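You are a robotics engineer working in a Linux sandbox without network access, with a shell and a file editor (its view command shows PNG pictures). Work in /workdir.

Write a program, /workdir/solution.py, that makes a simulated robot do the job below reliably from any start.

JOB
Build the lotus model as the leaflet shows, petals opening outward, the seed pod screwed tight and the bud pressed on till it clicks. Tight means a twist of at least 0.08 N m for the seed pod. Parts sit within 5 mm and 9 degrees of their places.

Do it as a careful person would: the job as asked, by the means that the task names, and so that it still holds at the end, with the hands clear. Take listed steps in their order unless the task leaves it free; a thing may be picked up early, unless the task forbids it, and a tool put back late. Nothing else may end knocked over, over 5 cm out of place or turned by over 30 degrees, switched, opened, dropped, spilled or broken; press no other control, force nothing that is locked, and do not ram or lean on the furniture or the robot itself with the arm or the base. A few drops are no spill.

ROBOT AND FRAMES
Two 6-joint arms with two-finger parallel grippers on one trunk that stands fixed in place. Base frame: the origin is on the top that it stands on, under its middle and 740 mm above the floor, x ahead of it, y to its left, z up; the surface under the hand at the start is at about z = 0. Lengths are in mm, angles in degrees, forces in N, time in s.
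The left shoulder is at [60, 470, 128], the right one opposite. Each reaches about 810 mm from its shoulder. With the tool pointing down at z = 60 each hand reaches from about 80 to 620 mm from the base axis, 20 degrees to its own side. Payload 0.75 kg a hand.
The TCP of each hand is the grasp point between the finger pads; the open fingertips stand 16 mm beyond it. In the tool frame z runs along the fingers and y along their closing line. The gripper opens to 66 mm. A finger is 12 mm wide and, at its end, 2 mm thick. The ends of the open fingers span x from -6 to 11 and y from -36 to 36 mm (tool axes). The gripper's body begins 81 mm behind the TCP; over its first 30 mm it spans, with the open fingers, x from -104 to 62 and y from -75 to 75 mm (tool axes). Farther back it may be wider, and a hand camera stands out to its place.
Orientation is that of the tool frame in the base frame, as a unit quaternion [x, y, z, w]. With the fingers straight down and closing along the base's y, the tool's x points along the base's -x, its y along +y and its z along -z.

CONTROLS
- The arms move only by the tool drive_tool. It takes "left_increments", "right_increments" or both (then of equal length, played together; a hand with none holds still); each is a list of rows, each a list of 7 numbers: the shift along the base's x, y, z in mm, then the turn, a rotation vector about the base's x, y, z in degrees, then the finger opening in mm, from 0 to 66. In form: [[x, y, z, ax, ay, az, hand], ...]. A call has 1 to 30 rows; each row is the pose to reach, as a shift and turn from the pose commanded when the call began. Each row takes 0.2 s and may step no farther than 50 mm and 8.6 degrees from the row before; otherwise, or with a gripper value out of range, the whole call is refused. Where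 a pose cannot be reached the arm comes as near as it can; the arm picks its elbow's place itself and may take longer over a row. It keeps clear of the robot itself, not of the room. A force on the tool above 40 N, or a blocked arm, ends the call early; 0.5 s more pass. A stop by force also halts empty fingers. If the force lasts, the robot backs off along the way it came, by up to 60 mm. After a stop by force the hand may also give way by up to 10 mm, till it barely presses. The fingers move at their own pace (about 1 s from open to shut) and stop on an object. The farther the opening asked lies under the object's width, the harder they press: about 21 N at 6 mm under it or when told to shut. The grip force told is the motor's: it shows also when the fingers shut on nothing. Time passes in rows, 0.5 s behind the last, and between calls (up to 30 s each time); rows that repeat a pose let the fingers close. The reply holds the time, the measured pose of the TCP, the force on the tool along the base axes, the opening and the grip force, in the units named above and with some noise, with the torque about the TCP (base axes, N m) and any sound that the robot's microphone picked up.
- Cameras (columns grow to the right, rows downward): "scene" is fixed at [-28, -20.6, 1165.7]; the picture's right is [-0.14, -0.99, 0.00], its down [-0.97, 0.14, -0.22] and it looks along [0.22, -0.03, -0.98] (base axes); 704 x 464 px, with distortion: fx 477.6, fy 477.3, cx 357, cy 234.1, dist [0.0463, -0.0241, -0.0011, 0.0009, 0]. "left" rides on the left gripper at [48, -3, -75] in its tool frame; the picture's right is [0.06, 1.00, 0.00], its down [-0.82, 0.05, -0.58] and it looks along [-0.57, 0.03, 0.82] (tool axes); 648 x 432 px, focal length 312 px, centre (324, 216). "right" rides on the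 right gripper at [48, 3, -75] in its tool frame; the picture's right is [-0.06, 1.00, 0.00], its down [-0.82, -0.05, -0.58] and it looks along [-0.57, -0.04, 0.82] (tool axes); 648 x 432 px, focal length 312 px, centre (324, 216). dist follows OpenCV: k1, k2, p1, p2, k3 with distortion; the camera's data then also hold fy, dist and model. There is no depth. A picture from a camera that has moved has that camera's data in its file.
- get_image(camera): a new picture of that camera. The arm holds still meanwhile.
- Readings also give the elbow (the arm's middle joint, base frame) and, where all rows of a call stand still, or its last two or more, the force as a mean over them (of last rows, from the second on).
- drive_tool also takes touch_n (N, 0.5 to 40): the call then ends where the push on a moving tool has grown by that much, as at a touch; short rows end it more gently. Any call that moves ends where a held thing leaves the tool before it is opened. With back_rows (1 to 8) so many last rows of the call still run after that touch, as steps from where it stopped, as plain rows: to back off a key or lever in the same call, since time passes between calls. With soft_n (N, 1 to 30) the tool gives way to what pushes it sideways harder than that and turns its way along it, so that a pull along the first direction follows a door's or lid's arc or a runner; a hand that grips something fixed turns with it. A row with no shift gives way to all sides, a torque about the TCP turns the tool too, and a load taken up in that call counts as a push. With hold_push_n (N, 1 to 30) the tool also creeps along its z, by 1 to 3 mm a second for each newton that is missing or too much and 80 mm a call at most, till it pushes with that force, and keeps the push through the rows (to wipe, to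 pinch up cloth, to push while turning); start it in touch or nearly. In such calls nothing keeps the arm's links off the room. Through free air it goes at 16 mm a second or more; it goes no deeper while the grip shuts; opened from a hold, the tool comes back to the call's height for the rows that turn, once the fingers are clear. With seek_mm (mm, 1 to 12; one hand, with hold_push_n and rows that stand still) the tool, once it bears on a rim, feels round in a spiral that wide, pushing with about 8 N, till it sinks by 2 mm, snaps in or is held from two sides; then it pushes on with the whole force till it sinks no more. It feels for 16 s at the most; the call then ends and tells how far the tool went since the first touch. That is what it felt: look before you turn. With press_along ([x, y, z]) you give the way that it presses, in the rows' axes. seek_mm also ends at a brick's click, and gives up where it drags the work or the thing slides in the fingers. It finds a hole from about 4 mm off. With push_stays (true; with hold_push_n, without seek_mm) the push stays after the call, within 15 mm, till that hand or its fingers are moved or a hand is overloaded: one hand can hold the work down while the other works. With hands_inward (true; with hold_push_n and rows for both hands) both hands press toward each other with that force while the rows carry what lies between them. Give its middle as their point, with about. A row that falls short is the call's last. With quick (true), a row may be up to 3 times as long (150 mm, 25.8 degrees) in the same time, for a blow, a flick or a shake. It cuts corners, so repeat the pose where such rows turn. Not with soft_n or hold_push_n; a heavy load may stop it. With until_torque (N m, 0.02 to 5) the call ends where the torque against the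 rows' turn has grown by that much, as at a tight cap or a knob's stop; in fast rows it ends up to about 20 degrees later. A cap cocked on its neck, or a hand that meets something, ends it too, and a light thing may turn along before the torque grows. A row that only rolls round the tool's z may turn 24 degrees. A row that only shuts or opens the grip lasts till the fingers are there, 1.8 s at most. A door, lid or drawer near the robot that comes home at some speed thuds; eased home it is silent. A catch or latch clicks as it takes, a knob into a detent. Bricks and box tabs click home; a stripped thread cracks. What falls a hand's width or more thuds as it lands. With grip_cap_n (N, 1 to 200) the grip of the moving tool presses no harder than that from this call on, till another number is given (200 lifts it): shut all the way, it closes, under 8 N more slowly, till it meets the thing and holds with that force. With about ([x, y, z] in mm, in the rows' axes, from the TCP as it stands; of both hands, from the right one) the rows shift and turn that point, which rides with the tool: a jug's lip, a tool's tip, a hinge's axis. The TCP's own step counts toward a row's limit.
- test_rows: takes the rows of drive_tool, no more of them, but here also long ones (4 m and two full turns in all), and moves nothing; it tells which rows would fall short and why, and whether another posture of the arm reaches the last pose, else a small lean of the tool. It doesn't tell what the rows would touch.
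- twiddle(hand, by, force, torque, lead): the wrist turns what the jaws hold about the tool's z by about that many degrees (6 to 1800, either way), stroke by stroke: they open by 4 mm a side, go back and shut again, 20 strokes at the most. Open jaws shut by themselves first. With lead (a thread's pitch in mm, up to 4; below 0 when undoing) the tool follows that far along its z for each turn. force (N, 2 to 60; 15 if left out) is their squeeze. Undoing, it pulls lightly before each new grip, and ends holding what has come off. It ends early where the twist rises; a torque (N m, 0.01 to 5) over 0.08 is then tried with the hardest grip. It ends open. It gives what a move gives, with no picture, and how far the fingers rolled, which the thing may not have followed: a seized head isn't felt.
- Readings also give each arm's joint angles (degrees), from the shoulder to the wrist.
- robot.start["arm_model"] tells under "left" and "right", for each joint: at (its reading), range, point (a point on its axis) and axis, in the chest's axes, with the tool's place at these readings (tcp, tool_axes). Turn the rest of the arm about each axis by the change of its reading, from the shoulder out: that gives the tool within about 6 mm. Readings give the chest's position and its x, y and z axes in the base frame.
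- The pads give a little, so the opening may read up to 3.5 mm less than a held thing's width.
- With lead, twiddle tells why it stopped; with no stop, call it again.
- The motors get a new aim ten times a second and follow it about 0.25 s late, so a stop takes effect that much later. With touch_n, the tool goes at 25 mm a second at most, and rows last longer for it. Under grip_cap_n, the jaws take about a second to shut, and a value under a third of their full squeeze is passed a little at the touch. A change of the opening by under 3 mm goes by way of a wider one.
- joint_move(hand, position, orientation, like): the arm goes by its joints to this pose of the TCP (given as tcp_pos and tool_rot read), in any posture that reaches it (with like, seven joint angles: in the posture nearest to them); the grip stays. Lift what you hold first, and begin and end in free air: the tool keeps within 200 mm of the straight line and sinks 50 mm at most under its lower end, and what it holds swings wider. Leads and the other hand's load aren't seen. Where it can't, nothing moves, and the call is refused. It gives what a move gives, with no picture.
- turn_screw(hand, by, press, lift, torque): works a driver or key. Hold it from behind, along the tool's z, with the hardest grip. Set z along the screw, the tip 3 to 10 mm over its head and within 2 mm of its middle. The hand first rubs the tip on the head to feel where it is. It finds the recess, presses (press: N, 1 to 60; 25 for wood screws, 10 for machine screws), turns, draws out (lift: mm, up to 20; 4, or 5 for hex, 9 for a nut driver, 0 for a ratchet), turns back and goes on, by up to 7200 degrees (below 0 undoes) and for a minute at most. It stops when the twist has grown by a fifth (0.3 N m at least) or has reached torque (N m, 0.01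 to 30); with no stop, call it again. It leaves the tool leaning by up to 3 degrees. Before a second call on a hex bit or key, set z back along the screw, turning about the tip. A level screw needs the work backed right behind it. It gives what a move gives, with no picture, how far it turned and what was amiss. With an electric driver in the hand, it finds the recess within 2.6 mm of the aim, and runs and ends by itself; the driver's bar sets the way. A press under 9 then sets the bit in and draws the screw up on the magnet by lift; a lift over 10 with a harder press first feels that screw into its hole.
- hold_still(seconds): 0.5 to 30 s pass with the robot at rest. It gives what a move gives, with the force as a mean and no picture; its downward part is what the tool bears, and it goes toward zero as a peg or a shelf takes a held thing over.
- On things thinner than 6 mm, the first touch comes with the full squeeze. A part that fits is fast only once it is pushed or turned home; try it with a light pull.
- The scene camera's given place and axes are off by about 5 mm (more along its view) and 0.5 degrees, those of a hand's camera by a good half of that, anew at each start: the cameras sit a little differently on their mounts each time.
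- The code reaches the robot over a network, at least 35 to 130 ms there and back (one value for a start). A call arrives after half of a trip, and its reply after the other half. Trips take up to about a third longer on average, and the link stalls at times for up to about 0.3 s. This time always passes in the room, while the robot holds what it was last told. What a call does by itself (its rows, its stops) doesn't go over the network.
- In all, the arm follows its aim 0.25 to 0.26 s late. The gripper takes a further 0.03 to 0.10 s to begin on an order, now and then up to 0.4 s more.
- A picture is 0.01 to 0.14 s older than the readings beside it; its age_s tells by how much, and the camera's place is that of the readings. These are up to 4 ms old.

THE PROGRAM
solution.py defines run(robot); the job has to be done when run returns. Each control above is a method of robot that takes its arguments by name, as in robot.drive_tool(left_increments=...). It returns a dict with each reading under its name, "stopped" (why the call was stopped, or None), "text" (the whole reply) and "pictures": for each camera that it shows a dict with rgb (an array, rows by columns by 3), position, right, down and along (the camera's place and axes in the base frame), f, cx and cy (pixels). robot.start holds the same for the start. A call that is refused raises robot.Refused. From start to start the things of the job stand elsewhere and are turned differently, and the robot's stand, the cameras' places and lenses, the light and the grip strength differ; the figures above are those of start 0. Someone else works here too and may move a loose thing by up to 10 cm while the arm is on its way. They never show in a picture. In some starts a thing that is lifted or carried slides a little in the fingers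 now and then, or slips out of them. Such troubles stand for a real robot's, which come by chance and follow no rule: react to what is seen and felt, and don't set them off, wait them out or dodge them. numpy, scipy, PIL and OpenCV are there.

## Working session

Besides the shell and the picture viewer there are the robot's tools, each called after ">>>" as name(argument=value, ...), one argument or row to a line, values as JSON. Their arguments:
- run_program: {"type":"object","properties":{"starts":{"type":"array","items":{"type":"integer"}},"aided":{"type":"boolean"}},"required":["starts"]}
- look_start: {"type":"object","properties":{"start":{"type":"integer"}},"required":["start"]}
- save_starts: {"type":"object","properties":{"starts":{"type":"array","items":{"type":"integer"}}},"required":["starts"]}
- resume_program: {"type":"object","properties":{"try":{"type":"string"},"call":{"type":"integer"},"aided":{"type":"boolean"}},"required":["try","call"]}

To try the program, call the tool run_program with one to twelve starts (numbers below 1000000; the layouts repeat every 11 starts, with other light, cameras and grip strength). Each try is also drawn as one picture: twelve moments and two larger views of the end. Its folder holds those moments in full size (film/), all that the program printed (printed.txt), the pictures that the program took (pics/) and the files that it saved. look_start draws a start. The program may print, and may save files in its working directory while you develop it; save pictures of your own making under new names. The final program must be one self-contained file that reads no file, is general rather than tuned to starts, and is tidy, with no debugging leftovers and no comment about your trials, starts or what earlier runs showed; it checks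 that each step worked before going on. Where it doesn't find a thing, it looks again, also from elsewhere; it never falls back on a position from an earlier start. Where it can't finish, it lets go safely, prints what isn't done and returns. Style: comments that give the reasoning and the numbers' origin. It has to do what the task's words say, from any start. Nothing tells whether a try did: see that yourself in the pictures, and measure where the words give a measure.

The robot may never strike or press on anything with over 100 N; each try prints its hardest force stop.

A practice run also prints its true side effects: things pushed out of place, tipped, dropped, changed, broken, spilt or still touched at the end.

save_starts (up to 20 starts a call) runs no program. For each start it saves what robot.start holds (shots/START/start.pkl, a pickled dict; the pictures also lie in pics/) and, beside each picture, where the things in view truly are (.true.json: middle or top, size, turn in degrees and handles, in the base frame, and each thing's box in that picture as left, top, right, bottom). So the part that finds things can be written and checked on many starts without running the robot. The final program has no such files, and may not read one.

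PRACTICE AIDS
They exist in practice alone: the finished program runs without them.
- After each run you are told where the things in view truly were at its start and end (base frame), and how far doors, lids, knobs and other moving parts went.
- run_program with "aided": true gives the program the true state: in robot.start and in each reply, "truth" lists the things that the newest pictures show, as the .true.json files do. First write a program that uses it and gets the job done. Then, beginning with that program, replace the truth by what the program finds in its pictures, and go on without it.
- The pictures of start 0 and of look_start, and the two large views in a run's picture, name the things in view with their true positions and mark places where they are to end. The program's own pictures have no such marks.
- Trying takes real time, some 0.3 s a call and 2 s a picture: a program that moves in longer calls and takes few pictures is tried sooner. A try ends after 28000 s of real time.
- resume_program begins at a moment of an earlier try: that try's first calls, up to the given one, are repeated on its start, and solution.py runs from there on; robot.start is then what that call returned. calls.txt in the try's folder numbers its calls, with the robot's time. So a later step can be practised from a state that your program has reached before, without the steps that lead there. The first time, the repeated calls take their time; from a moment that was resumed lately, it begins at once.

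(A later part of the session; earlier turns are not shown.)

View /workdir/v/a.png

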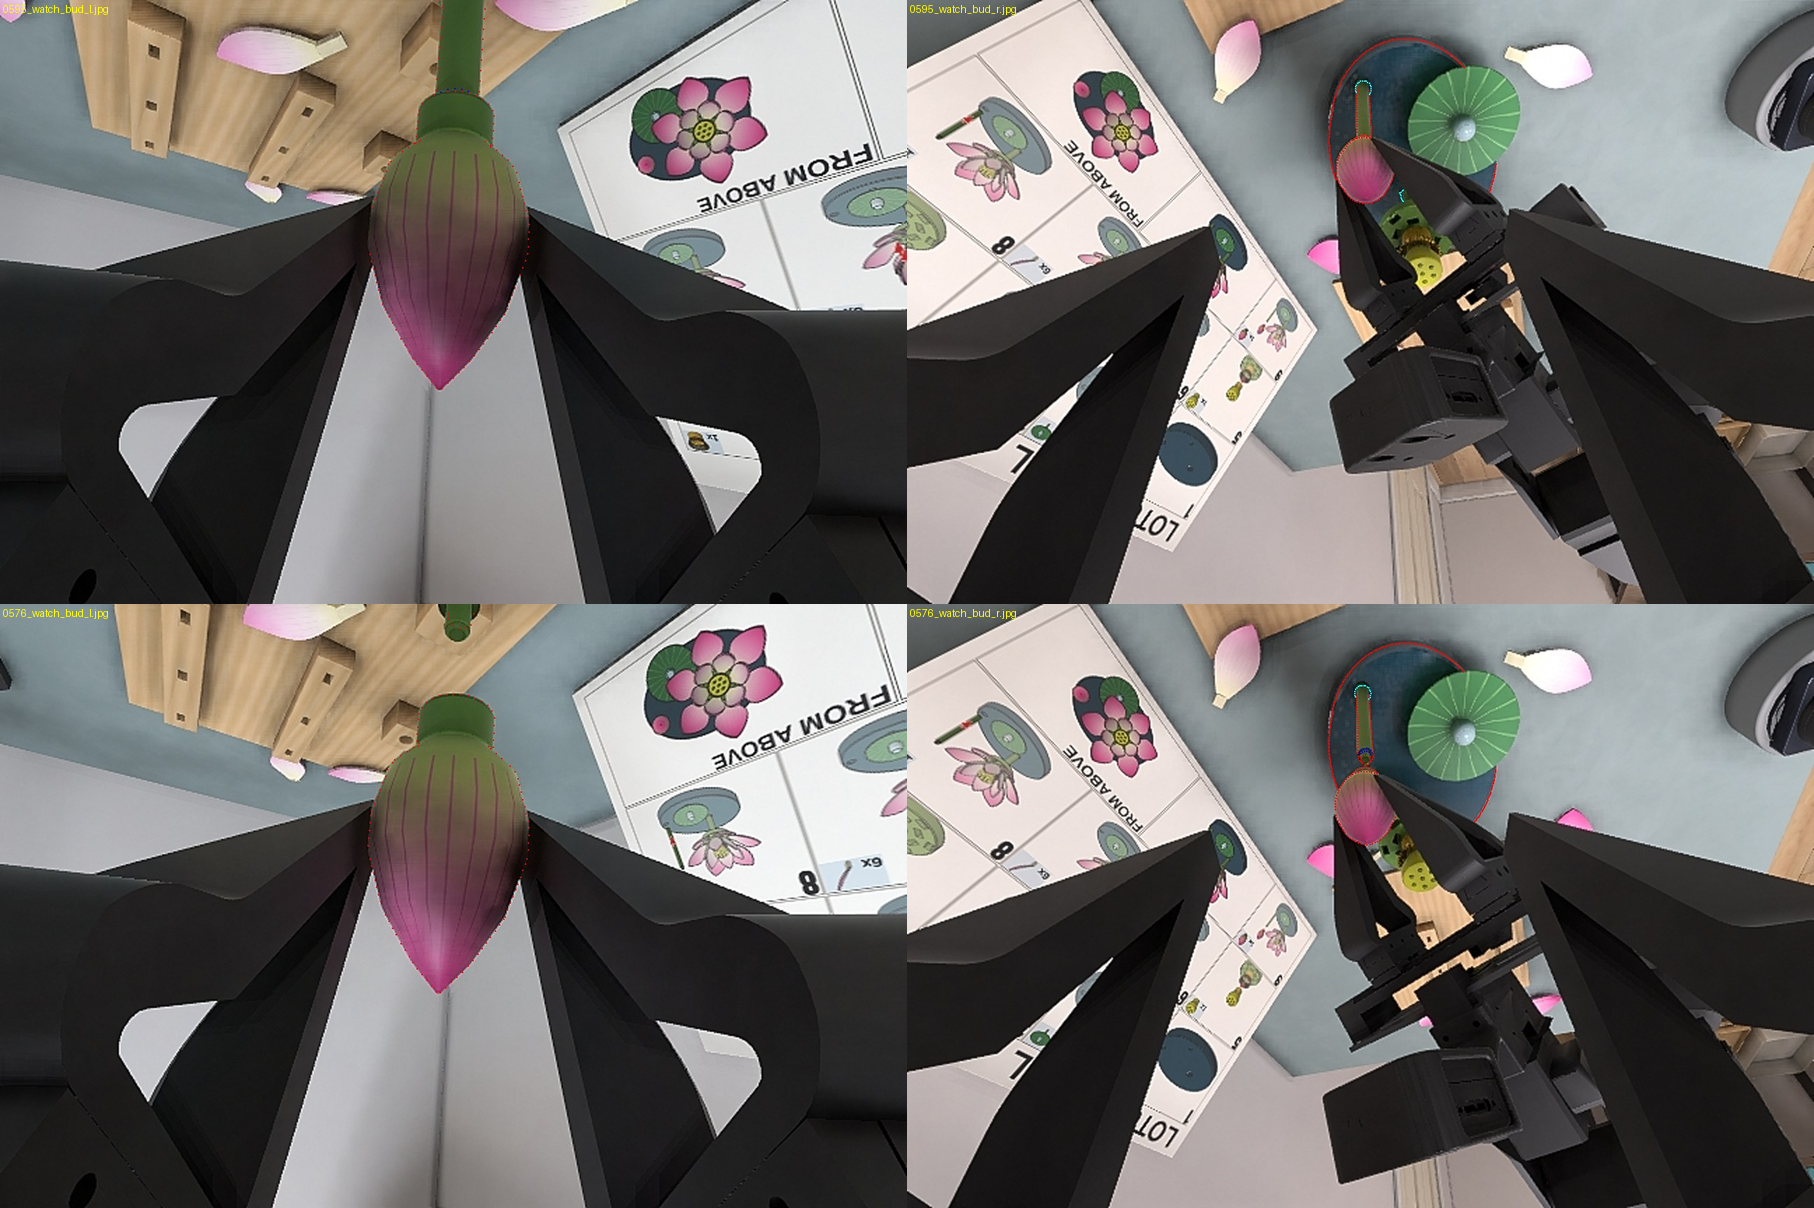

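```bash
cd /workdir; wc -l src/*; cat src/00_head* src/10_geometry* src/20_arm*
```

```text
    27 src/00_head.py
    84 src/10_geometry.py
   314 src/20_arm.py
   219 src/30_calib.py
   114 src/40_shape.py
   102 src/45_parts.py
   232 src/50_seeing.py
   194 src/55_finding.py
   251 src/60_room.py
   107 src/70_grasps.py
   200 src/75_plan.py
   397 src/80_hands.py
   255 src/90_job.py
  2496 total
"""Builds the lotus model with two soft arms.

Lengths are in mm and angles in degrees.  A pose is a 4x4 matrix in the base frame.
"""
import collections
import contextlib
import functools
import itertools
import math

import cv2
import numpy as np
from scipy import ndimage, sparse
from scipy.sparse.csgraph import dijkstra
from scipy.spatial import cKDTree
from scipy.spatial.distance import cdist
from scipy.spatial.transform import Rotation

cv2.setNumThreads(1)
RAD = math.pi / 180
HANDS = ("left", "right")
X, Y, Z = np.eye(3)


class Failed(Exception):
    """A step did not work; the caller looks again or gives the step up."""


# ---------------------------------------------------------------- geometry

def pose(at=(0, 0, 0), rot=None):
    out = np.eye(4)
    out[:3, 3] = at
    if rot is not None:
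        out[:3, :3] = rot
    return out


def spin(vector):
    """Rotation matrix of a rotation vector in degrees."""
    return cv2.Rodrigues(np.asarray(vector, float) * RAD)[0]


def turn_of(rot):
    """Rotation vector, in degrees, of a rotation matrix."""
    return Rotation.from_matrix(rot).as_rotvec(degrees=True)


def turned(axis, angle):
    return pose(rot=spin(np.asarray(axis) * angle))


def inverse(frame):
    return pose(-frame[:3, :3].T @ frame[:3, 3], frame[:3, :3].T)


def apply(frame, points):
    return np.asarray(points) @ frame[:3, :3].T + frame[:3, 3]


def shifted(frame, by):
    return pose(frame[:3, 3] + by, frame[:3, :3])


def nudged(frame, twist):
    """The frame shifted by twist[:3] and turned about its own origin by twist[3:] (base axes)."""
    return pose(frame[:3, 3] + twist[:3], spin(twist[3:]) @ frame[:3, :3])


def turned_about(frame, point, twist):
    """The frame shifted by twist[:3] and turned about the point by twist[3:]."""
    return nudged(pose(point), twist) @ shifted(frame, -np.asarray(point))


def twist_between(start, end):
    return np.r_[end[:3, 3] - start[:3, 3], turn_of(end[:3, :3] @ start[:3, :3].T)]


def norm(vector):
    return float(np.linalg.norm(vector))


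def unit(vector):
    return vector / np.maximum(np.linalg.norm(vector, axis=-1, keepdims=True), 1e-9)


def wrap(angle, period=360.0):
    return (angle + period / 2) % period - period / 2


def ramp(value, start, end):
    return np.clip((value - start) / (end - start), 0, 1)


def heading(vector):
    return math.degrees(math.atan2(vector[1], vector[0]))


def angle_between(a, b):
    return math.degrees(math.acos(np.clip(unit(a) @ unit(b), -1, 1)))


def flat(angle):
    """Level unit vector with this heading."""
    return np.array([math.cos(angle * RAD), math.sin(angle * RAD), 0.0])


def hand_pose(at, yaw, pitch=0.0, roll=0.0):
    """Tool pose whose camera looks along the heading yaw; pitch 0 has the fingers straight down."""
    return pose(at, spin(Z * yaw) @ spin(Y * (180 - pitch)) @ spin(Z * roll))


# ---------------------------------------------------------------- the arms

# Link sizes, as robot.start["arm_model"] gives them: the upper arm is cranked forward.
CRANK, UPPER, FOREARM, HAND = 59.55, 300.0, 300.0, 199.75
# Joints are counted right-handed here; the left arm reads three of them mirrored.
READ_SIGNS = {"left": np.array([-1, 1, 1, -1, 1, -1]), "right": np.ones(6)}
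READ_SLOTS = [0, 1, 3, 4, 5, 6]
# The arm model's ranges less a margin for sag and offsets.  The elbow is kept from full stretch, where
# the arm sways for long, and the wrist from straight, where its two rolls spin round.
LOWEST = np.array([-170, -98, 24, -165, 15, -165])
HIGHEST = np.array([170, 66, 172, 165, 120, 165])
# Fitted to the readings of some thousand moves, in degrees: each joint's sag per N m of the arm's weight, half the
# width of its friction band (bare, and per N m), and the scatter of a small move.
SAG = np.array([0, 0.135, 0.07, 0.3, 0.27, 0])
FRICTION, LOADED_FRICTION = np.array([0.15, 0.52, 0.38, 0.09, 0.2, 0.19]), np.array([0, 0.066, 0, 0.15, 0, 0])
SCATTER = np.array([0.09, 0.16, 0.12, 0.09, 0.11, 0.11])
ROW_MM, ROW_DEG = 42.0, 7.6       # a row may step 50 mm and 8.6 degrees; friction adds to it


def about_axis(index, angles):
    c, s = np.cos(angles * RAD), np.sin(angles * RAD)
    i, j = (index + 1) % 3, (index + 2) % 3
    out = np.zeros(np.shape(angles) + (3, 3))
    out[..., index, index] = 1
    out[..., i, i] = out[..., j, j] = c
    out[..., j, i], out[..., i, j] = s, -s
    return out


def chain(shoulder, joints):
    """Tool poses, joint axes and points on those axes, for joint angles of shape (..., 6)."""
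    joints = np.asarray(joints, float)
    rot = np.eye(3)
    at = np.broadcast_to(shoulder, joints.shape[:-1] + (3,))
    links = ((2, (0, 0, 0)), (1, (CRANK, 0, UPPER)), (1, (0, 0, FOREARM)),
             (2, (0, 0, 0)), (1, (0, 0, 0)), (2, (0, 0, HAND)))
    axes, points = [], []
    for k, (axis, link) in enumerate(links):
        rot = rot @ about_axis(axis, joints[..., k])
        axes.append(rot[..., axis])
        points.append(at)
        at = at + rot @ np.array(link, float)
    tool = np.zeros(joints.shape[:-1] + (4, 4))
    tool[..., :3, :3], tool[..., :3, 3], tool[..., 3, 3] = rot, at, 1
    return tool, np.stack(axes, -2), np.stack(points, -2)


def unchain(shoulder, tools):
    """Joint angles for tool poses of shape (..., 4, 4), elbow up and wrist bent forward; NaN out of reach."""
    x, y, z = np.moveaxis(tools[..., :3, 3] - HAND * tools[..., :3, 2] - shoulder, -1, 0)
    upper, crank = math.hypot(CRANK, UPPER), math.atan2(CRANK, UPPER)
    bend = (x * x + y * y + z * z - upper ** 2 - FOREARM ** 2) / (2 * upper * FOREARM)
    bend = np.arccos(np.where(abs(bend) < 1, bend, np.nan))
    lean = np.arctan2(np.hypot(x, y), z) - np.arctan2(FOREARM * np.sin(bend), upper + FOREARM * np.cos(bend))
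    swing = np.arctan2(y, x)
    rest = np.swapaxes(about_axis(2, swing / RAD) @ about_axis(1, (lean + bend) / RAD), -1, -2) @ tools[..., :3, :3]
    return np.stack([swing, lean - crank, bend + crank, np.arctan2(rest[..., 1, 2], rest[..., 0, 2]),
                     np.arccos(np.clip(rest[..., 2, 2], -1, 1)), np.arctan2(rest[..., 2, 1], -rest[..., 2, 0])], -1) / RAD


def within_range(joints, give=0.0):
    return np.all((joints > LOWEST - give) & (joints < HIGHEST + give), axis=-1)


def strain(joints):
    """A cost for postures near a joint's limit, infinite beyond it."""
    near = ramp(np.minimum(joints - LOWEST, HIGHEST - joints), np.array([20, 20, 26, 25, 21, 25]), 0)
    return np.where(within_range(joints), (near ** 2) @ [2, 2, 3, 2, 3, 2] + ramp(abs(joints[..., 3]), 80, 170), np.inf)


class Arm:
    """One arm: where it truly is, and how to get it to a place in spite of friction.

    The readings are off by a fixed angle in each joint and a slight tilt of the arm's foot.
    Calibration fills in `offsets`, `foot` and `mount`; all poses in and out are then true ones.
    """

    def __init__(self, link, name):
        self.link, self.name = link, name
        self.side = 1 if name == "left" else -1
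        start = link.robot.start
        self.shoulder = np.add(start["arm_model"][name]["point"][1], start["chest position"]).round()
        self.offsets = np.zeros(6)
        self.foot = np.eye(4)
        self.mount = np.eye(4)             # correction to the camera's given place, in the tool frame
        self.white = None                  # the table's colour to its camera
        self.gap = min(66.0, start[name + "_opening"])
        self.extra_friction = np.zeros(6)  # learnt on the way
        self.read(start)
        self.forget_aim()

    def read(self, reply):
        """The TCP's place is read finer than the joint angles, so the joints are fitted to it."""
        coarse = np.array(reply[self.name + "_joint angles"])[READ_SLOTS] * READ_SIGNS[self.name]
        tool, axes, points = chain(self.shoulder, coarse)
        told = pose(reply[self.name + "_tcp_pos"], Rotation.from_quat(reply[self.name + "_tool_rot"]).as_matrix())
        weight = np.r_[[1 / 0.12] * 3, [1 / 0.06] * 3]
        jacobian = np.c_[np.cross(axes, tool[:3, 3] - points) * RAD, axes].T * weight[:, None]
        self.joints = coarse + np.linalg.solve(jacobian.T @ jacobian + np.eye(6) / 0.04 ** 2,
                                               jacobian.T @ (weight * twist_between(tool, told)))
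        self.opening = reply[self.name + "_opening"]

    @property
    def tool(self):
        return self.tool_at(self.joints)

    def place(self, view=None):
        """The tool's pose, now or when the picture was taken."""
        return view.tools[self] if view else self.tool

    def tool_at(self, joints):
        return self.foot @ chain(self.shoulder, joints + self.offsets)[0]

    def joints_for(self, tools):
        return unchain(self.shoulder, inverse(self.foot) @ tools) - self.offsets

    def weight(self, joints):
        """The torque, in N m, that the weights of upper arm, forearm and hand (13, 12 and 10 N) put on each joint."""
        tool, axes, points = chain(self.shoulder, joints)
        middles = np.array([points[1:3].mean(0), points[[2, 4]].mean(0), apply(tool, (-15, 0, -115))])
        borne = np.array([13, 12, 10]) * (np.arange(6)[:, None] <= [1, 2, 5])
        return np.einsum("jm,jmi,ji->j", borne, np.cross(middles - points[:, None], -Z), axes) / 1000

    def sag(self, joints):
        return SAG * self.weight(joints)

    def friction(self, joints):
        return FRICTION + LOADED_FRICTION * abs(self.weight(joints)) + self.extra_friction

    def pull(self):
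        """How far each motor's aim lies beyond its joint."""
        return self.aim + self.sag(self.joints) - self.joints

    def forget_aim(self):
        """After a stop or a call that moves by itself, the aim is about where the arm is."""
        self.aim, self.doubt = self.joints - self.sag(self.joints), 1.0

    def learn(self, start, aims):
        """Corrects the reckoned aim and the friction by a share of what a free move missed; most of a miss is chance."""
        expected = start
        for aim in aims:
            middle, band = aim + self.sag(aim), self.friction(aim)
            expected = np.clip(expected, middle - band, middle + band)
        miss, pull = self.joints - expected, (middle - expected) / band
        self.aim, self.doubt = self.aim + max(0.22, self.doubt) * miss, 0.6 * self.doubt
        change = np.sign(pull) * (abs(pull) > 0.85) * np.clip(miss, -0.3, 0.3)
        self.extra_friction = np.clip(self.extra_friction - 0.05 * change, -FRICTION / 2, FRICTION)

    def aims_along(self, path, gain=6.0):
        """Aims that lead each joint by its friction band in the direction in which it has to move."""
        band = self.friction(self.joints)
        pull, before, aims = np.clip(self.pull(), -band, band), self.joints, []
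        for joints in path:
            band = self.friction(joints)
            pull = np.clip(pull + gain * (joints - before), -band, band)
            aims.append(joints + pull - self.sag(joints))
            before = joints
        return aims

    def rows(self, aims):
        """drive_tool rows for these aims, with more rows put in where a step is too long."""
        fine, before = [], self.aim
        for aim in aims:
            step = twist_between(*chain(self.shoulder, [before, aim])[0])
            count = max(1, math.ceil(max(norm(step[:3]) / 48, norm(step[3:]) / 8.3)))
            fine += [before + (aim - before) * k / count for k in range(1, count + 1)]
            before = aim
        return fine

    def paced(self, path, speed=1.0, start=None):
        """Resamples a path of joint angles into rows that speed up and slow down gently."""
        path = np.vstack([self.joints if start is None else start, *path])
        dense = np.vstack([np.linspace(a, b, 2 + int(np.abs(b - a).max() / 2))[1:] for a, b in zip(path, path[1:])])
        dense = np.vstack([path[:1], dense])
        tools = chain(self.shoulder, dense)[0]
        turns = Rotation.from_matrix(tools[1:, :3, :3] @ tools[:-1, :3, :3].transpose(0, 2, 1)).magnitude() / RAD
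        steps = np.max([np.linalg.norm(np.diff(tools[:, :3, 3], axis=0), axis=1) / ROW_MM, turns / ROW_DEG,
                        np.abs(np.diff(dense, axis=0)).max(1) / 10], axis=0) / speed
        along = np.r_[0, np.cumsum(steps + 1e-9)]
        count = math.ceil(along[-1] + 1.5)
        pace = np.minimum(np.minimum(np.arange(count) + 1, count - np.arange(count)) * 0.45 - 0.2, 1)
        while pace.sum() < along[-1]:
            pace = np.insert(pace, len(pace) // 2, 1)
        stops = np.cumsum(pace) / pace.sum() * along[-1]
        return list(np.stack([np.interp(stops, along, dense[:, k]) for k in range(6)], 1))

    def line(self, start, end):
        """Joint angles along a straight move of the TCP from the joints `start`; None if out of range."""
        first = self.tool_at(start)
        twist = twist_between(first, end)
        count = 1 + int(max(norm(twist[:3]) / 7, norm(twist[3:]) / 6))
        path = self.joints_for(np.array([nudged(first, twist * k / count) for k in range(1, count + 1)]))
        smooth = abs(np.diff(np.vstack([start, path]), axis=0)).max() < 35
        return list(path) if smooth and within_range(path, give=4).all() else None

    def follow(self, path, speed=1.0, rest=0, **options):
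        aims = self.aims_along(self.paced(path, speed))
        return self.link.drive({self: aims + aims[-1:] * rest}, **options)

    def slide(self, *tools, speed=0.3, **options):
        """Moves the TCP straight from pose to pose."""
        path = [self.joints]
        for tool in tools:
            leg = self.line(path[-1], tool)
            if leg is None:
                raise Failed("the %s arm can't reach that far" % self.name)
            path += leg
        return self.follow(path[1:], speed, **options)

    def lean_on(self, tool):
        """Adds to the aim what is missing to a pose.  Repeated, it presses ever harder on what blocks the way,
        by some 1.4 N for each mm added, and straight on it: whatever drifts aside is brought back."""
        missing = self.joints_for(tool) - self.joints
        if not abs(missing).max() < 8:
            raise Failed("the %s arm is at the end of its range" % self.name)
        return self.link.drive({self: [self.aim + missing * k / 3 for k in (1, 2, 3)]}, free=False)

    def miss(self, goal, point, slack):
        """How far `point` (tool frame) is from its goal, in units of the slack: sideways, up (mm) and turn."""
        weight = 1 / np.repeat(slack, (2, 1, 3))
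        return weight * twist_between(self.tool @ pose(point), goal @ pose(point)), weight

    def trim(self, goal, point, slack, **options):
        """One small move toward a pose.

        Every joint that moves lands a little off, so only the set of joints that promises the
        smallest error is moved, which mostly leaves the stiff-running shoulder alone.
        """
        error, weight = self.miss(goal, point, slack)
        _, axes, points = chain(self.shoulder, self.joints + self.offsets)
        jacobian = np.c_[np.cross(axes, apply(self.tool, point) - points) * RAD, axes].T * weight[:, None]
        noise = ((jacobian * SCATTER) ** 2).sum(0)
        best, least = None, np.inf
        for chosen in np.array(list(itertools.product((False, True), repeat=6)))[1:]:
            part = jacobian[:, chosen]
            step = np.linalg.solve(part.T @ part + 0.05 * np.eye(chosen.sum()), part.T @ error)
            cost = norm(error - part @ step) ** 2 + 0.7 * noise[chosen].sum()
            if cost < least:
                best, least = np.zeros(6), cost
                best[chosen] = step
        if not within_range(self.joints + best, give=5):
            raise Failed("the %s arm is at the end of its range" % self.name)
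        aim = self.aims_along([self.joints + best], gain=12.0)[0]
        return self.link.drive({self: [(self.aim + aim) / 2, aim]}, **options)

    def settle(self, goal, point, slack, tries):
        """Trims the pose till `point` is within the slack; tells how many slacks are left."""
        for attempt in range(tries + 1):
            error = self.miss(goal, point, slack)[0]
            left = max(norm(error[:2]), abs(error[2]), norm(error[3:]))
            if left < 1 or attempt == tries:
                return left
            self.trim(goal, point, slack)

    def relax(self, gap=None, **options):
        """Takes the aim back to where the arm is, so that it neither presses nor creeps on; then moves the fingers."""
        self.link.drive({self: [self.joints - self.sag(self.joints)]}, free=False)
        if gap is not None:
            self.grip(gap, **options)

    def grip(self, gap, **options):
        """Moves only the fingers; such a row lasts till they are there."""
        self.gap = float(np.clip(gap, 0, 66))
        return self.link.drive({self: [self.aim] * 2}, free=False, **options)


class Link:
    """The calls to the robot; keeps both arms' readings and aims up to date."""

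    def __init__(self, robot):
        self.robot, self.heard = robot, ""
        self.arms = [Arm(self, name) for name in HANDS]

    def call(self, control, **arguments):
        try:
            reply = getattr(self.robot, control)(**arguments)
        except self.robot.Refused as refusal:
            raise Failed("a call was refused (%s)" % refusal) from refusal
        self.heard += str(reply.get("heard", ""))
        for arm in self.arms:
            if arm.name + "_tcp_pos" in reply:
                arm.read(reply)
        return reply

    def drive(self, moves, free=True, may_stop=False, **options):
        """Plays aims, given per arm.  `free`: nothing is touched, so the move tells about aim and friction."""
        while any(len(aims) for aims in moves.values()):
            moves = {arm: arm.rows(aims) for arm, aims in moves.items()}
            count = max(len(aims) for aims in moves.values())
            count = math.ceil(count / math.ceil(count / 21))        # 21 rows turn less than half a turn
            played = {arm: (aims + (aims[-1:] or [arm.aim]) * count)[:count] for arm, aims in moves.items()}
            moves = {arm: aims[count:] for arm, aims in moves.items()}
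            starts, arguments = {arm: arm.joints for arm in moves}, {}
            for arm, aims in played.items():
                first, *tools = chain(arm.shoulder, [arm.aim] + aims)[0]
                arguments[arm.name + "_increments"] = [[*twist_between(first, tool).tolist(), arm.gap] for tool in tools]
            reply = self.call("drive_tool", **arguments, **options)
            cut = reply["stopped"] or any("out of reach" in key for key in reply)
            for arm, aims in played.items():
                arm.aim = aims[-1]
                if cut:
                    arm.forget_aim()
                elif free:
                    arm.learn(starts[arm], aims)
            if cut and not may_stop:
                raise Failed("a move was cut short (%s)" % (reply["stopped"] or "out of reach"))
            if cut:
                break
        return reply

    def look(self, arm):
        return View(arm, self.call("get_image", camera=arm.name)["pictures"][arm.name])
```

```bash
cd /workdir; cat src/80_hands*
```

```text
# ---------------------------------------------------------------- handling the parts

class Lost(Failed):
    """A part is not where it should be, or may have been pushed away."""

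    def __init__(self, thing, what=None):
        super().__init__(what or "the %s is not where it was" % NAMES[thing.kind])
        self.thing = thing


BORNE_OUT = 0.45                       # right poses get a support of 0.55 to 0.95, wrong ones seldom as much as this
WIDE, NEAR = COARSE[1:] + (0.6,), COARSE[3:] + (0.6,)
# How far a pose may be off (x, y, z, turns).  In the hand a part slides along the pads and swivels between them.
LYING, IN_HAND, STEADY = [4, 4, 1.5, 3, 3, 4], [2, 1, 2, 4, 8, 4], [0.7, 0.5, 0.7, 2, 3, 2]
SLIPS = np.array([(0, 0, 0, 0, 0, 0), (0, 0, 0, 0, 7, 0), (0, 0, 0, 0, -7, 0), (0, 0, 6, 0, 0, 0), (0, 0, 2, 0, 18, 0),
                  (0, 0, 2, 0, -18, 0), (0, 0, 0, 0, 0, 16), (0, 0, 0, 0, 0, -16), (0, 0, 2, 14, 0, 0), (0, 0, 2, -14, 0, 0),
                  (0, 0, 4, 0, 35, 0), (0, 0, 4, 0, -35, 0), (0, 0, 4, 0, 55, 0), (0, 0, 4, 0, -55, 0)], float)
EMPTY = 1.2                            # fingers that shut further hold nothing: a petal keeps them 2.8 mm apart


class Hands:
    """Takes parts up, passes them on and lets them go, each time by sight."""

    def __init__(self, room):
        self.room, self.link = room, room.link

    def sight(self, thing, views, spread, slips=SLIPS[:1], loose=(), least=BORNE_OUT):
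        """Fits a part to pictures, from further first guesses if it fits badly; tells whether they bear it out."""
        if isinstance(thing.holder, Arm) and thing.holder.opening < EMPTY:
            raise Lost(thing)
        first, fits = thing.pose, []
        for slip in slips:
            thing.pose = turned_about(first, FINGERTIPS, slip)
            fit({thing: spread}, views, self.room.things, WIDE, loose=loose)
            fits.append((thing.support - 0.03 * slip.any(), thing.pose))
            if thing.support > 0.72:
                break
        thing.support, thing.pose = max(fits, key=lambda option: option[0])
        DEBUG('  sight', thing.kind, [round(each[0], 2) for each in fits], moved=moved(thing, first))
        DEBUG_VIEW('sight ' + thing.kind, views, [thing], self.room.things)
        if thing.support < least:
            thing.pose = first
        return thing.support >= least

    def approach(self, arm, thing, grasp, brushed):
        """Brings the open fingers round the part, after a look from close by."""
        room = self.room

        def way_in(length):
            path = room.way_out(arm, arm.joints_for(thing.place() @ grasp.tool), grasp.opening, length, brushed, -1.5)
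            if path is None:
                raise Failed("no room to reach the %s" % NAMES[thing.kind])
            return path[-1]

        waiting = way_in(STAND_OFF)
        arm.gap = 50 if room.clearance(arm, waiting, 50)[0] > 4 and grasp.opening < 50 else grasp.opening      # open, they hide less
        room.travel(arm, waiting, rest=2)
        views = [self.link.look(arm)]
        # The two arms' ideas of a place differ by up to 3 mm.  A pose that is known already needs less support.
        if thing.holder and thing.support < CONVINCING:
            seen = self.sight(thing, views, [2.5] * 3 + [6] * 3, SLIPS)
        else:
            seen = self.sight(thing, views, [2.5] * 3 + [2] * 3 if thing.holder else LYING, least=0.35)
        if not seen:
            raise Lost(thing)
        goal, near = thing.place() @ grasp.tool, arm.tool_at(way_in(26))
        arm.gap = grasp.opening
        arm.slide(near, speed=0.4, rest=2)
        arm.settle(near, FINGERTIPS, (2, 3, 2), 2)
        arm.slide(goal, speed=0.2, free=False)
        blocked = norm(twist_between(goal, arm.tool)[:3]) > 6          # then trimming would only press harder
        off = arm.settle(goal, FINGERTIPS, (1.5, 1.0, 2), 0 if blocked else 4)
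        DEBUG('  at grasp', off, twist_between(goal, arm.tool))
        if off > 2.5:
            raise Failed("the fingers did not get round the %s" % NAMES[thing.kind])

    def close_on(self, arm, thing, grasp):
        """Shuts the fingers; they draw the part to their middle and square it up."""
        arm.relax(0)
        DEBUG('  gripped', grasp.name, opening=arm.opening, width=grasp.width)
        if not max(EMPTY, grasp.width - 6) < arm.opening < grasp.width + 4:
            arm.grip(grasp.opening)
            raise Failed("the fingers did not close on the %s" % NAMES[thing.kind])
        thing.pass_to(arm)
        point, closing = apply(thing.pose, grasp.point), thing.pose[:3, :3] @ grasp.closing
        thing.pose, thing.grasp = turned_about(thing.pose, point, np.r_[-point * Y, np.cross(closing, Y) / RAD]), grasp

    def pick(self, arm, thing, grasp, brushed):
        self.room.park(self.room.partner(arm))
        self.room.mishaps.append(thing.place() @ grasp.tool)        # struck out again once it has worked
        try:
            self.approach(arm, thing, grasp, brushed)
            self.close_on(arm, thing, grasp)
        except Failed as trouble:
            raise Lost(thing, str(trouble)) from trouble
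        arm.slide(shifted(arm.tool, Z * LIFT), rest=2)
        self.sight(thing, [self.link.look(arm)], IN_HAND, SLIPS)
        self.room.mishaps.pop()

    def push(self, arm, thing, touch, shift):
        """Pushes a petal over the table with the side of the shut fingers."""
        self.room.park(self.room.partner(arm))
        self.approach(arm, thing, touch, [])
        arm.slide(shifted(thing.place() @ touch.tool, shift), speed=0.12, free=False)
        thing.pose = shifted(thing.pose, shift + 5 * unit(shift))
        self.draw_back(arm)

    def hand_over(self, giver, thing, grasp, joints):
        room, taker, hold = self.room, self.room.partner(giver), thing.grasp
        if room.clearance(giver, joints, giver.opening, room.load(giver), other=taker)[0] < 20:
            room.park(taker)
        room.travel(giver, joints, rest=2)
        giver.relax()
        self.sight(thing, [self.link.look(giver)], IN_HAND, SLIPS)
        if not hands_clear(thing.pose @ grasp.tool, hold.opening, grasp.opening, 2):
            raise Failed("the %s has shifted in the hand" % NAMES[thing.kind])
        CHECKPOINT('offer', self)
        self.approach(taker, thing, grasp, [])
        self.close_on(taker, thing, grasp)
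        giver.grip(hold.opening)
        giver.slide(giver.tool @ pose(Z * -STAND_OFF), rest=2)
        views = [self.link.look(taker), self.link.look(giver)]
        self.sight(thing, views, IN_HAND, SLIPS, loose=views[1:])

    def draw_back(self, arm):
        """Takes an open hand straight out from between the parts."""
        for margin in (0.5, -1.5, -np.inf):
            path = self.room.way_out(arm, arm.joints, arm.opening, STAND_OFF, margin=margin)
            if path:
                return arm.follow(path, 0.25, rest=2)
        raise Failed("the %s hand can't draw back" % arm.name)

    def set_down(self, arm, thing):
        """Puts a part on a free piece of the table, as low and as upright as it can be held."""
        room, shape = self.room, thing.shape
        spots = np.array([(x, y * arm.side, 0.0) for x in range(140, 460, 35) for y in range(0, 560, 35)])
        others = np.vstack([apply(each.place(), each.shape.skin(12)[0]) for each in room.things if each is not thing])
        free = np.minimum(cKDTree(others[:, :2]).query(spots[:, :2])[0], 75)
        spots = spots[np.argsort(np.linalg.norm(spots - (280, 260 * arm.side, 0), axis=1) / 12 - free)[:6]]
        tools, costs = [], []
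        for spot, yaw, pitch in itertools.product(spots, range(0, 360, 45), range(-30, 76, 15)):
            held = hand_pose(spot * 0, yaw, pitch) @ thing.pose
            middle, lowest = apply(held, shape.centre), apply(held, shape.corners)[..., 2].min()
            tools.append(hand_pose(spot - middle * [1, 1, 0] + Z * (room.table + 2.5 - lowest), yaw, pitch))
            costs.append((middle[2] - lowest) / 10 if thing.kind in BLADES else angle_between(held[:3, 2], Z) / 4)
        above = np.array([shifted(tool, Z * LIFT) for tool in tools])
        costs += room.postures(arm, tools, thing.grasp.opening) + room.postures(arm, above, arm.opening, room.load(arm), margin=8)
        if not np.isfinite(costs).any():
            raise Failed("no place was found to set the %s down" % NAMES[thing.kind])
        room.park(room.partner(arm))
        room.travel(arm, arm.joints_for(above[np.argmin(costs)]))
        arm.slide(tools[np.argmin(costs)], speed=0.15, free=False)
        arm.relax(thing.grasp.opening - 3)
        thing.pass_to(None)
        self.draw_back(arm)


# ---------------------------------------------------------------- putting a part in

# A mouth catches a part from about 1 mm off, while sight errs by 0.4 mm and a move by 0.7 mm.  So the first
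# pecks aim at its middle, and later ones go round it in case sight is further off.
PECKS = [0 * X] * 3 + [1.1 * flat(90 + 144 * k) for k in range(5)] + [0 * X] + [2 * flat(90 + 154 * k) for k in range(7)]
PLAY = [0.3, 0.3, 0.4, 1.2, 1.2, 1.5]  # how a stem or stalk moves in its hole
SEATED = [1, 1, 2.5, 4, 4, 4]
TIGHT = 0.12                           # N m: the 0.08 asked for, and a margin for the motors' rough sense of torque
POD_REACH = 522                        # with the fingers straight down over the stem an arm gives out at about 550 mm


def sits_right(thing, shift, angle):
    off = inverse(thing.seat) @ thing.pose
    turn = norm(turn_of(off[:3, :3])) if thing.kind in BLADES else angle_between(off[:3, 2], Z)
    DEBUG('  sits', thing.kind, thing.support, thing.seen, off[:3, 3], turn_of(off[:3, :3]))
    return norm(off[:3, 3]) < shift and turn < angle


class Fitting:
    """One attempt to put a held part into its seat, while the other hand's camera watches from the side."""

    def __init__(self, hands, arm, thing, seat):
        self.hands, self.room, self.link = hands, hands.room, hands.link
        self.arm, self.thing, self.seat, self.joint = arm, thing, seat, JOINTS[thing.kind]
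        self.base, self.carrier = self.room.the("base"), self.room.the(self.joint.carrier)
        self.riders = [other for other in self.room.things if other.holder is self.carrier and other.kind == "pod"]
        self.watcher, self.shift = None, np.zeros(3)
        self.drag = self.way_nearer() if thing.kind == "stem" else 0 * X

    def tool_for(self, foot):
        """The tool's pose that puts the part upright with its foot at this point of the seat's frame."""
        return self.carrier.place() @ self.seat @ pose(foot) @ inverse(self.thing.pose)

    def foot(self):
        """Where the part's foot is, in the seat's frame."""
        return (inverse(self.carrier.place() @ self.seat) @ self.thing.place())[:3, 3]

    def way_nearer(self):
        """How to shift the base, by 40 mm at most, so that an arm can screw the pod on from straight above."""
        hole = (self.base.pose @ self.seat)[:3, 3]
        rim = apply(self.base.pose, lathe([(100, 6), (100, 20)], 96, squash=0.76).reshape(-1, 3))
        shifts = np.array([0 * X] + [length * flat(angle) for length in (10, 20, 30, 40) for angle in range(90, 271, 15)])
        free = self.room.gaps(rim + shifts[:, None], np.zeros(len(rim)), self.room.model())
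        far = cdist((hole + shifts)[:, :2], [arm.shoulder[:2] for arm in self.room.arms]).min(1)
        costs = np.maximum(far - POD_REACH, 0) + 0.3 * np.linalg.norm(shifts, axis=1) + shifts.any(1) * (5 + 25 * ramp(free, 6, 2))
        return shifts[costs.argmin()]

    def take_places(self):
        """The working hand goes above the seat, and the other to where it sees the part come down."""
        arm, room, thing, other = self.arm, self.room, self.thing, self.room.partner(self.arm)
        room.park(other)
        room.travel(arm, arm.joints_for(self.tool_for(self.joint.way[0])))
        at_mouth, seated = (arm.joints_for(self.tool_for(Z * height)) for height in (self.joint.mouth, 0))
        last = arm.joints_for(shifted(arm.tool_at(seated), self.drag))
        busy = [at_mouth, arm.joints, seated, last] + (room.way_out(arm, last, 44, STAND_OFF, margin=-np.inf) or [])[-1:]
        if thing.kind == "pod":
            busy += [np.r_[joints[:5], roll] for joints in (seated, busy[-1]) for roll in range(-165, 166, 30)]
        where, points = arm.tool_at(at_mouth) @ thing.pose, thing.shape.skin(4)[0]
        low = points[points[:, 2] < 16]
        points = np.vstack([low[::max(1, len(low) // 20)], thing.shape.probes[thing.shape.probes[:, 2] < 60]])
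        face = where[:3, :3] @ BLADES[thing.kind].cut(0.4, [0])[1] if thing.kind in BLADES else None
        post = room.lookout(other, apply(where, points), busy, face)
        DEBUG('lookout', post, drag=self.drag)
        if post is not None:
            self.watcher, other.gap = other, 66
            room.travel(other, post)
        self.link.drive({each: [each.joints - each.sag(each.joints)] * 3 for each in room.arms}, free=False)

    def look(self):
        views = [self.link.look(arm) for arm in (self.arm, self.watcher) if arm]
        for view in views[1:]:
            view.shift = self.shift
        return views

    def watch(self, views, spread, shifted_by=0.7, rounds=NEAR, riders=()):
        """Fits part and model to the same pictures, so that the arms' and the cameras' errors drop out."""
        model = {self.carrier: PLAY, self.base: np.multiply([1, 1, 0.6, 0.1, 0.1, 0.6], shifted_by)}
        spreads = {self.thing: spread, **model} if spread else model
        DEBUG_FIRSTS(spreads)
        fit(spreads, views, self.room.things, rounds, riders or self.riders, views[1:])
        self.shift = views[-1].shift
        DEBUG('  watch', *['%.2f' % thing.support for thing in spreads], foot=self.foot(), held=moved(list(spreads)[0], _LAST['firsts'][0]), base=moved(self.base, _LAST['firsts'][-1])[[0, 1, 2, 5]], shift=self.shift.round(1))
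        DEBUG_VIEW('watch ' + self.thing.kind, views, list(spreads), self.room.things)

    def locate(self):
        """The part may have slid on the way here, and the model may have been moved."""
        views, model = self.look(), self.room.model()
        firsts = self.base.pose, self.carrier.pose
        fit({self.base: [12, 12, 1, 0.1, 0.1, 4]}, views, self.room.things, (18, 13, 9), model)
        self.watch(views, None, 4, COARSE, model)
        DEBUG('  model', joint_support(model), moved=norm(self.base.pose[:3, 3] - firsts[0][:3, 3]))
        # The whole model gets a support of 0.5 to 0.8; a fit that has run to a wrong place may get 0.45.
        if joint_support(model) < (0.28 if norm(self.base.pose[:3, 3] - firsts[0][:3, 3]) < 5 else 0.5):
            self.base.pose, self.carrier.pose = firsts
            raise Lost(self.base)
        if not self.hands.sight(self.thing, views, IN_HAND, SLIPS, views[1:]):
            raise Lost(self.thing)
        self.watch(views, STEADY)

    def follow(self):
        """Like locate, for a part that has only been touched."""
        views = self.look()
        self.hands.sight(self.thing, views, IN_HAND, SLIPS[:3], views[1:])
        self.watch(views, STEADY)
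        if self.thing.support < BORNE_OUT - 0.1:
            raise Lost(self.thing)

    def move(self, *feet, **options):
        return self.arm.slide(*[self.tool_for(foot) for foot in feet], speed=0.08, **options)

    def is_in(self, depth):
        foot = self.foot()
        return foot[2] < self.joint.mouth - depth and norm(foot[:2]) < 3.5

    def enter(self):
        """Pecks at the mouth, lightly and without sliding on it, till the part goes in."""
        mouth, poise = self.joint.mouth, self.joint.way[-1]
        for count, aim in enumerate(PECKS):
            self.move(aim + poise, rest=1)
            if count % 2 or not count or self.thing.kind in BLADES:
                self.follow()
            self.move(aim + Z * (mouth + 2), aim + Z * (mouth - 4.5), free=False)
            DEBUG('  peck', count, aim[:2], felt=self.foot())
            if self.foot()[2] < mouth - self.joint.bite / 2:
                self.follow()
                home = {"pod": lambda: True, "bud": self.click_home}.get(self.thing.kind, self.push_home)
                if self.is_in(self.joint.bite) and home() or self.clicked():
                    return
            self.withdraw(2)
        raise Failed("the %s would not go in" % NAMES[self.thing.kind])

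    def withdraw(self, height):
        """Straight up, till the foot is that high above the mouth."""
        rise = self.joint.mouth + height - self.foot()[2]
        if rise > 3:
            self.arm.slide(shifted(self.arm.tool, Z * rise), speed=0.1, free=False)

    def push_home(self):
        """The parts slide in freely, so a few newtons will do."""
        self.move(Z * -1.5, free=False)
        for _ in range(3):
            self.follow()
            if self.is_in(self.joint.mouth - 1.6):
                return True
            self.arm.lean_on(self.tool_for(Z * max(-1, self.foot()[2] - 4)))
        return False

    def clicked(self):
        return self.thing.kind == "bud" and any(sound in self.link.heard for sound in ("click", "snap"))

    def click_home(self):
        """Presses harder by some 4 N at a time, up to about 35 N; the bud mostly snaps on at 5 to 8."""
        self.move(Z * -1, free=False)
        for _ in range(9):
            DEBUG('  pressing', self.foot(), self.link.heard)
            if self.clicked():
                return True
            self.arm.lean_on(self.tool_for(Z * (self.foot()[2] - 3)))
        self.arm.relax()
        self.follow()
        self.thing.flaw = "the bud was not heard to click" if self.is_in(self.joint.mouth - 1.6) and not self.clicked() else None
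        return bool(self.thing.flaw)

    def watch_pod(self, height):
        """The pod stays on the stud, however the hand has risen or sunk round it."""
        self.thing.holder, self.thing.pose = self.carrier, self.seat @ pose(Z * height)
        self.watch(self.look(), [0.4, 0.4, 1.2, 1, 1, 0.1], 1.5)
        return float(np.clip(self.foot()[2], 0, self.joint.mouth))

    def regrip(self, height):
        """Opens, rolls the wrist back and takes hold again, lightly and right on the pod's axis; tells its height."""
        arm, thing = self.arm, self.thing
        arm.relax(44, grip_cap_n=200)
        arm.follow([np.r_[arm.joints[:5], -150]], rest=1)
        height = self.watch_pod(height)
        upright = self.carrier.place() @ self.seat @ pose(Z * height)
        goal = min((upright @ turned(Z, yaw) @ thing.grasp.tool for yaw in range(360)), key=lambda tool: -tool[:3, 0] @ arm.tool[:3, 0])
        with contextlib.suppress(Failed):       # near its full stretch the arm gets only so close
            arm.settle(goal, FINGERTIPS, (0.9, 1.5, 1.5), 4)
        arm.relax(0, grip_cap_n=8)
        if abs(arm.opening - thing.grasp.width) > 5:
            raise Lost(thing)
        return height

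    def screw_home(self):
        """Turns the pod down in strokes of the wrist, some eight of 300 degrees, and then tightens it."""
        arm, height, stops = self.arm, self.foot()[2], 0
        for stroke in range(16):
            aims = [np.r_[arm.aim[:5], each[5]] for each in arm.paced([np.r_[arm.joints[:5], 150]])]
            stopped = self.link.drive({arm: aims}, free=False, may_stop=True, until_torque=0.06)["stopped"]
            DEBUG('  stroke', stroke, arm.joints[5], height, arm.opening, arm.tool[2, 3])
            height, stops = max(0, height - 0.7), (stops + 1) * bool(stopped)       # the thread's pitch is 1 mm
            if stopped and (self.watch_pod(height) < 1.5 or stops > 2):
                break
            height = self.regrip(height)
        else:
            raise Failed("it does not come down on its thread")
        CHECKPOINT('snug', self)
        for _ in range(4):
            reply = self.link.call("twiddle", hand=arm.name, by=60, force=15, torque=TIGHT, lead=1.0)
            DEBUG('  twiddle', reply['stopped'])
            arm.forget_aim()
            arm.grip(44, grip_cap_n=200)
            if "rose to the torque" in str(reply["stopped"]):
                return
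        raise Failed("the twist does not rise")

    def run(self):
        """Tells whether the pictures show the part in its seat afterwards."""
        arm, thing = self.arm, self.thing
        self.take_places()
        CHECKPOINT('hover', self)
        self.locate()
        self.link.heard = ""
        # A pod or bud that has caught is never lifted again: it would draw its carrier out of the base.
        try:
            self.enter()
        except Failed:
            DEBUG('  fitting failed', trace=True)
            if not self.clicked():
                self.withdraw(4)
                self.move(self.joint.way[0])
                raise
        if thing.kind == "pod":
            try:
                self.screw_home()
            except Failed as trouble:
                DEBUG('  screwing failed', trouble, trace=True)
                thing.flaw = "the seed pod is not tight, as %s" % trouble
        if self.drag.any():
            start = arm.tool
            arm.slide(shifted(start, self.drag), speed=0.08, free=False)
            self.base.pose = shifted(self.base.pose, (arm.tool - start)[:3, 3] * [1, 1, 0])
        arm.relax(thing.grasp.opening - 3, grip_cap_n=200)
        thing.holder, thing.pose, thing.seat = self.carrier, self.seat, self.seat
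        self.hands.draw_back(arm)
        self.watch(self.look(), SEATED, 4 if self.drag.any() or thing.kind == "pod" else 1.5, WIDE)
        return sits_right(thing, 3.5, 7.5) and thing.support > BORNE_OUT       # well within the 5 mm and 9 degrees allowed
```

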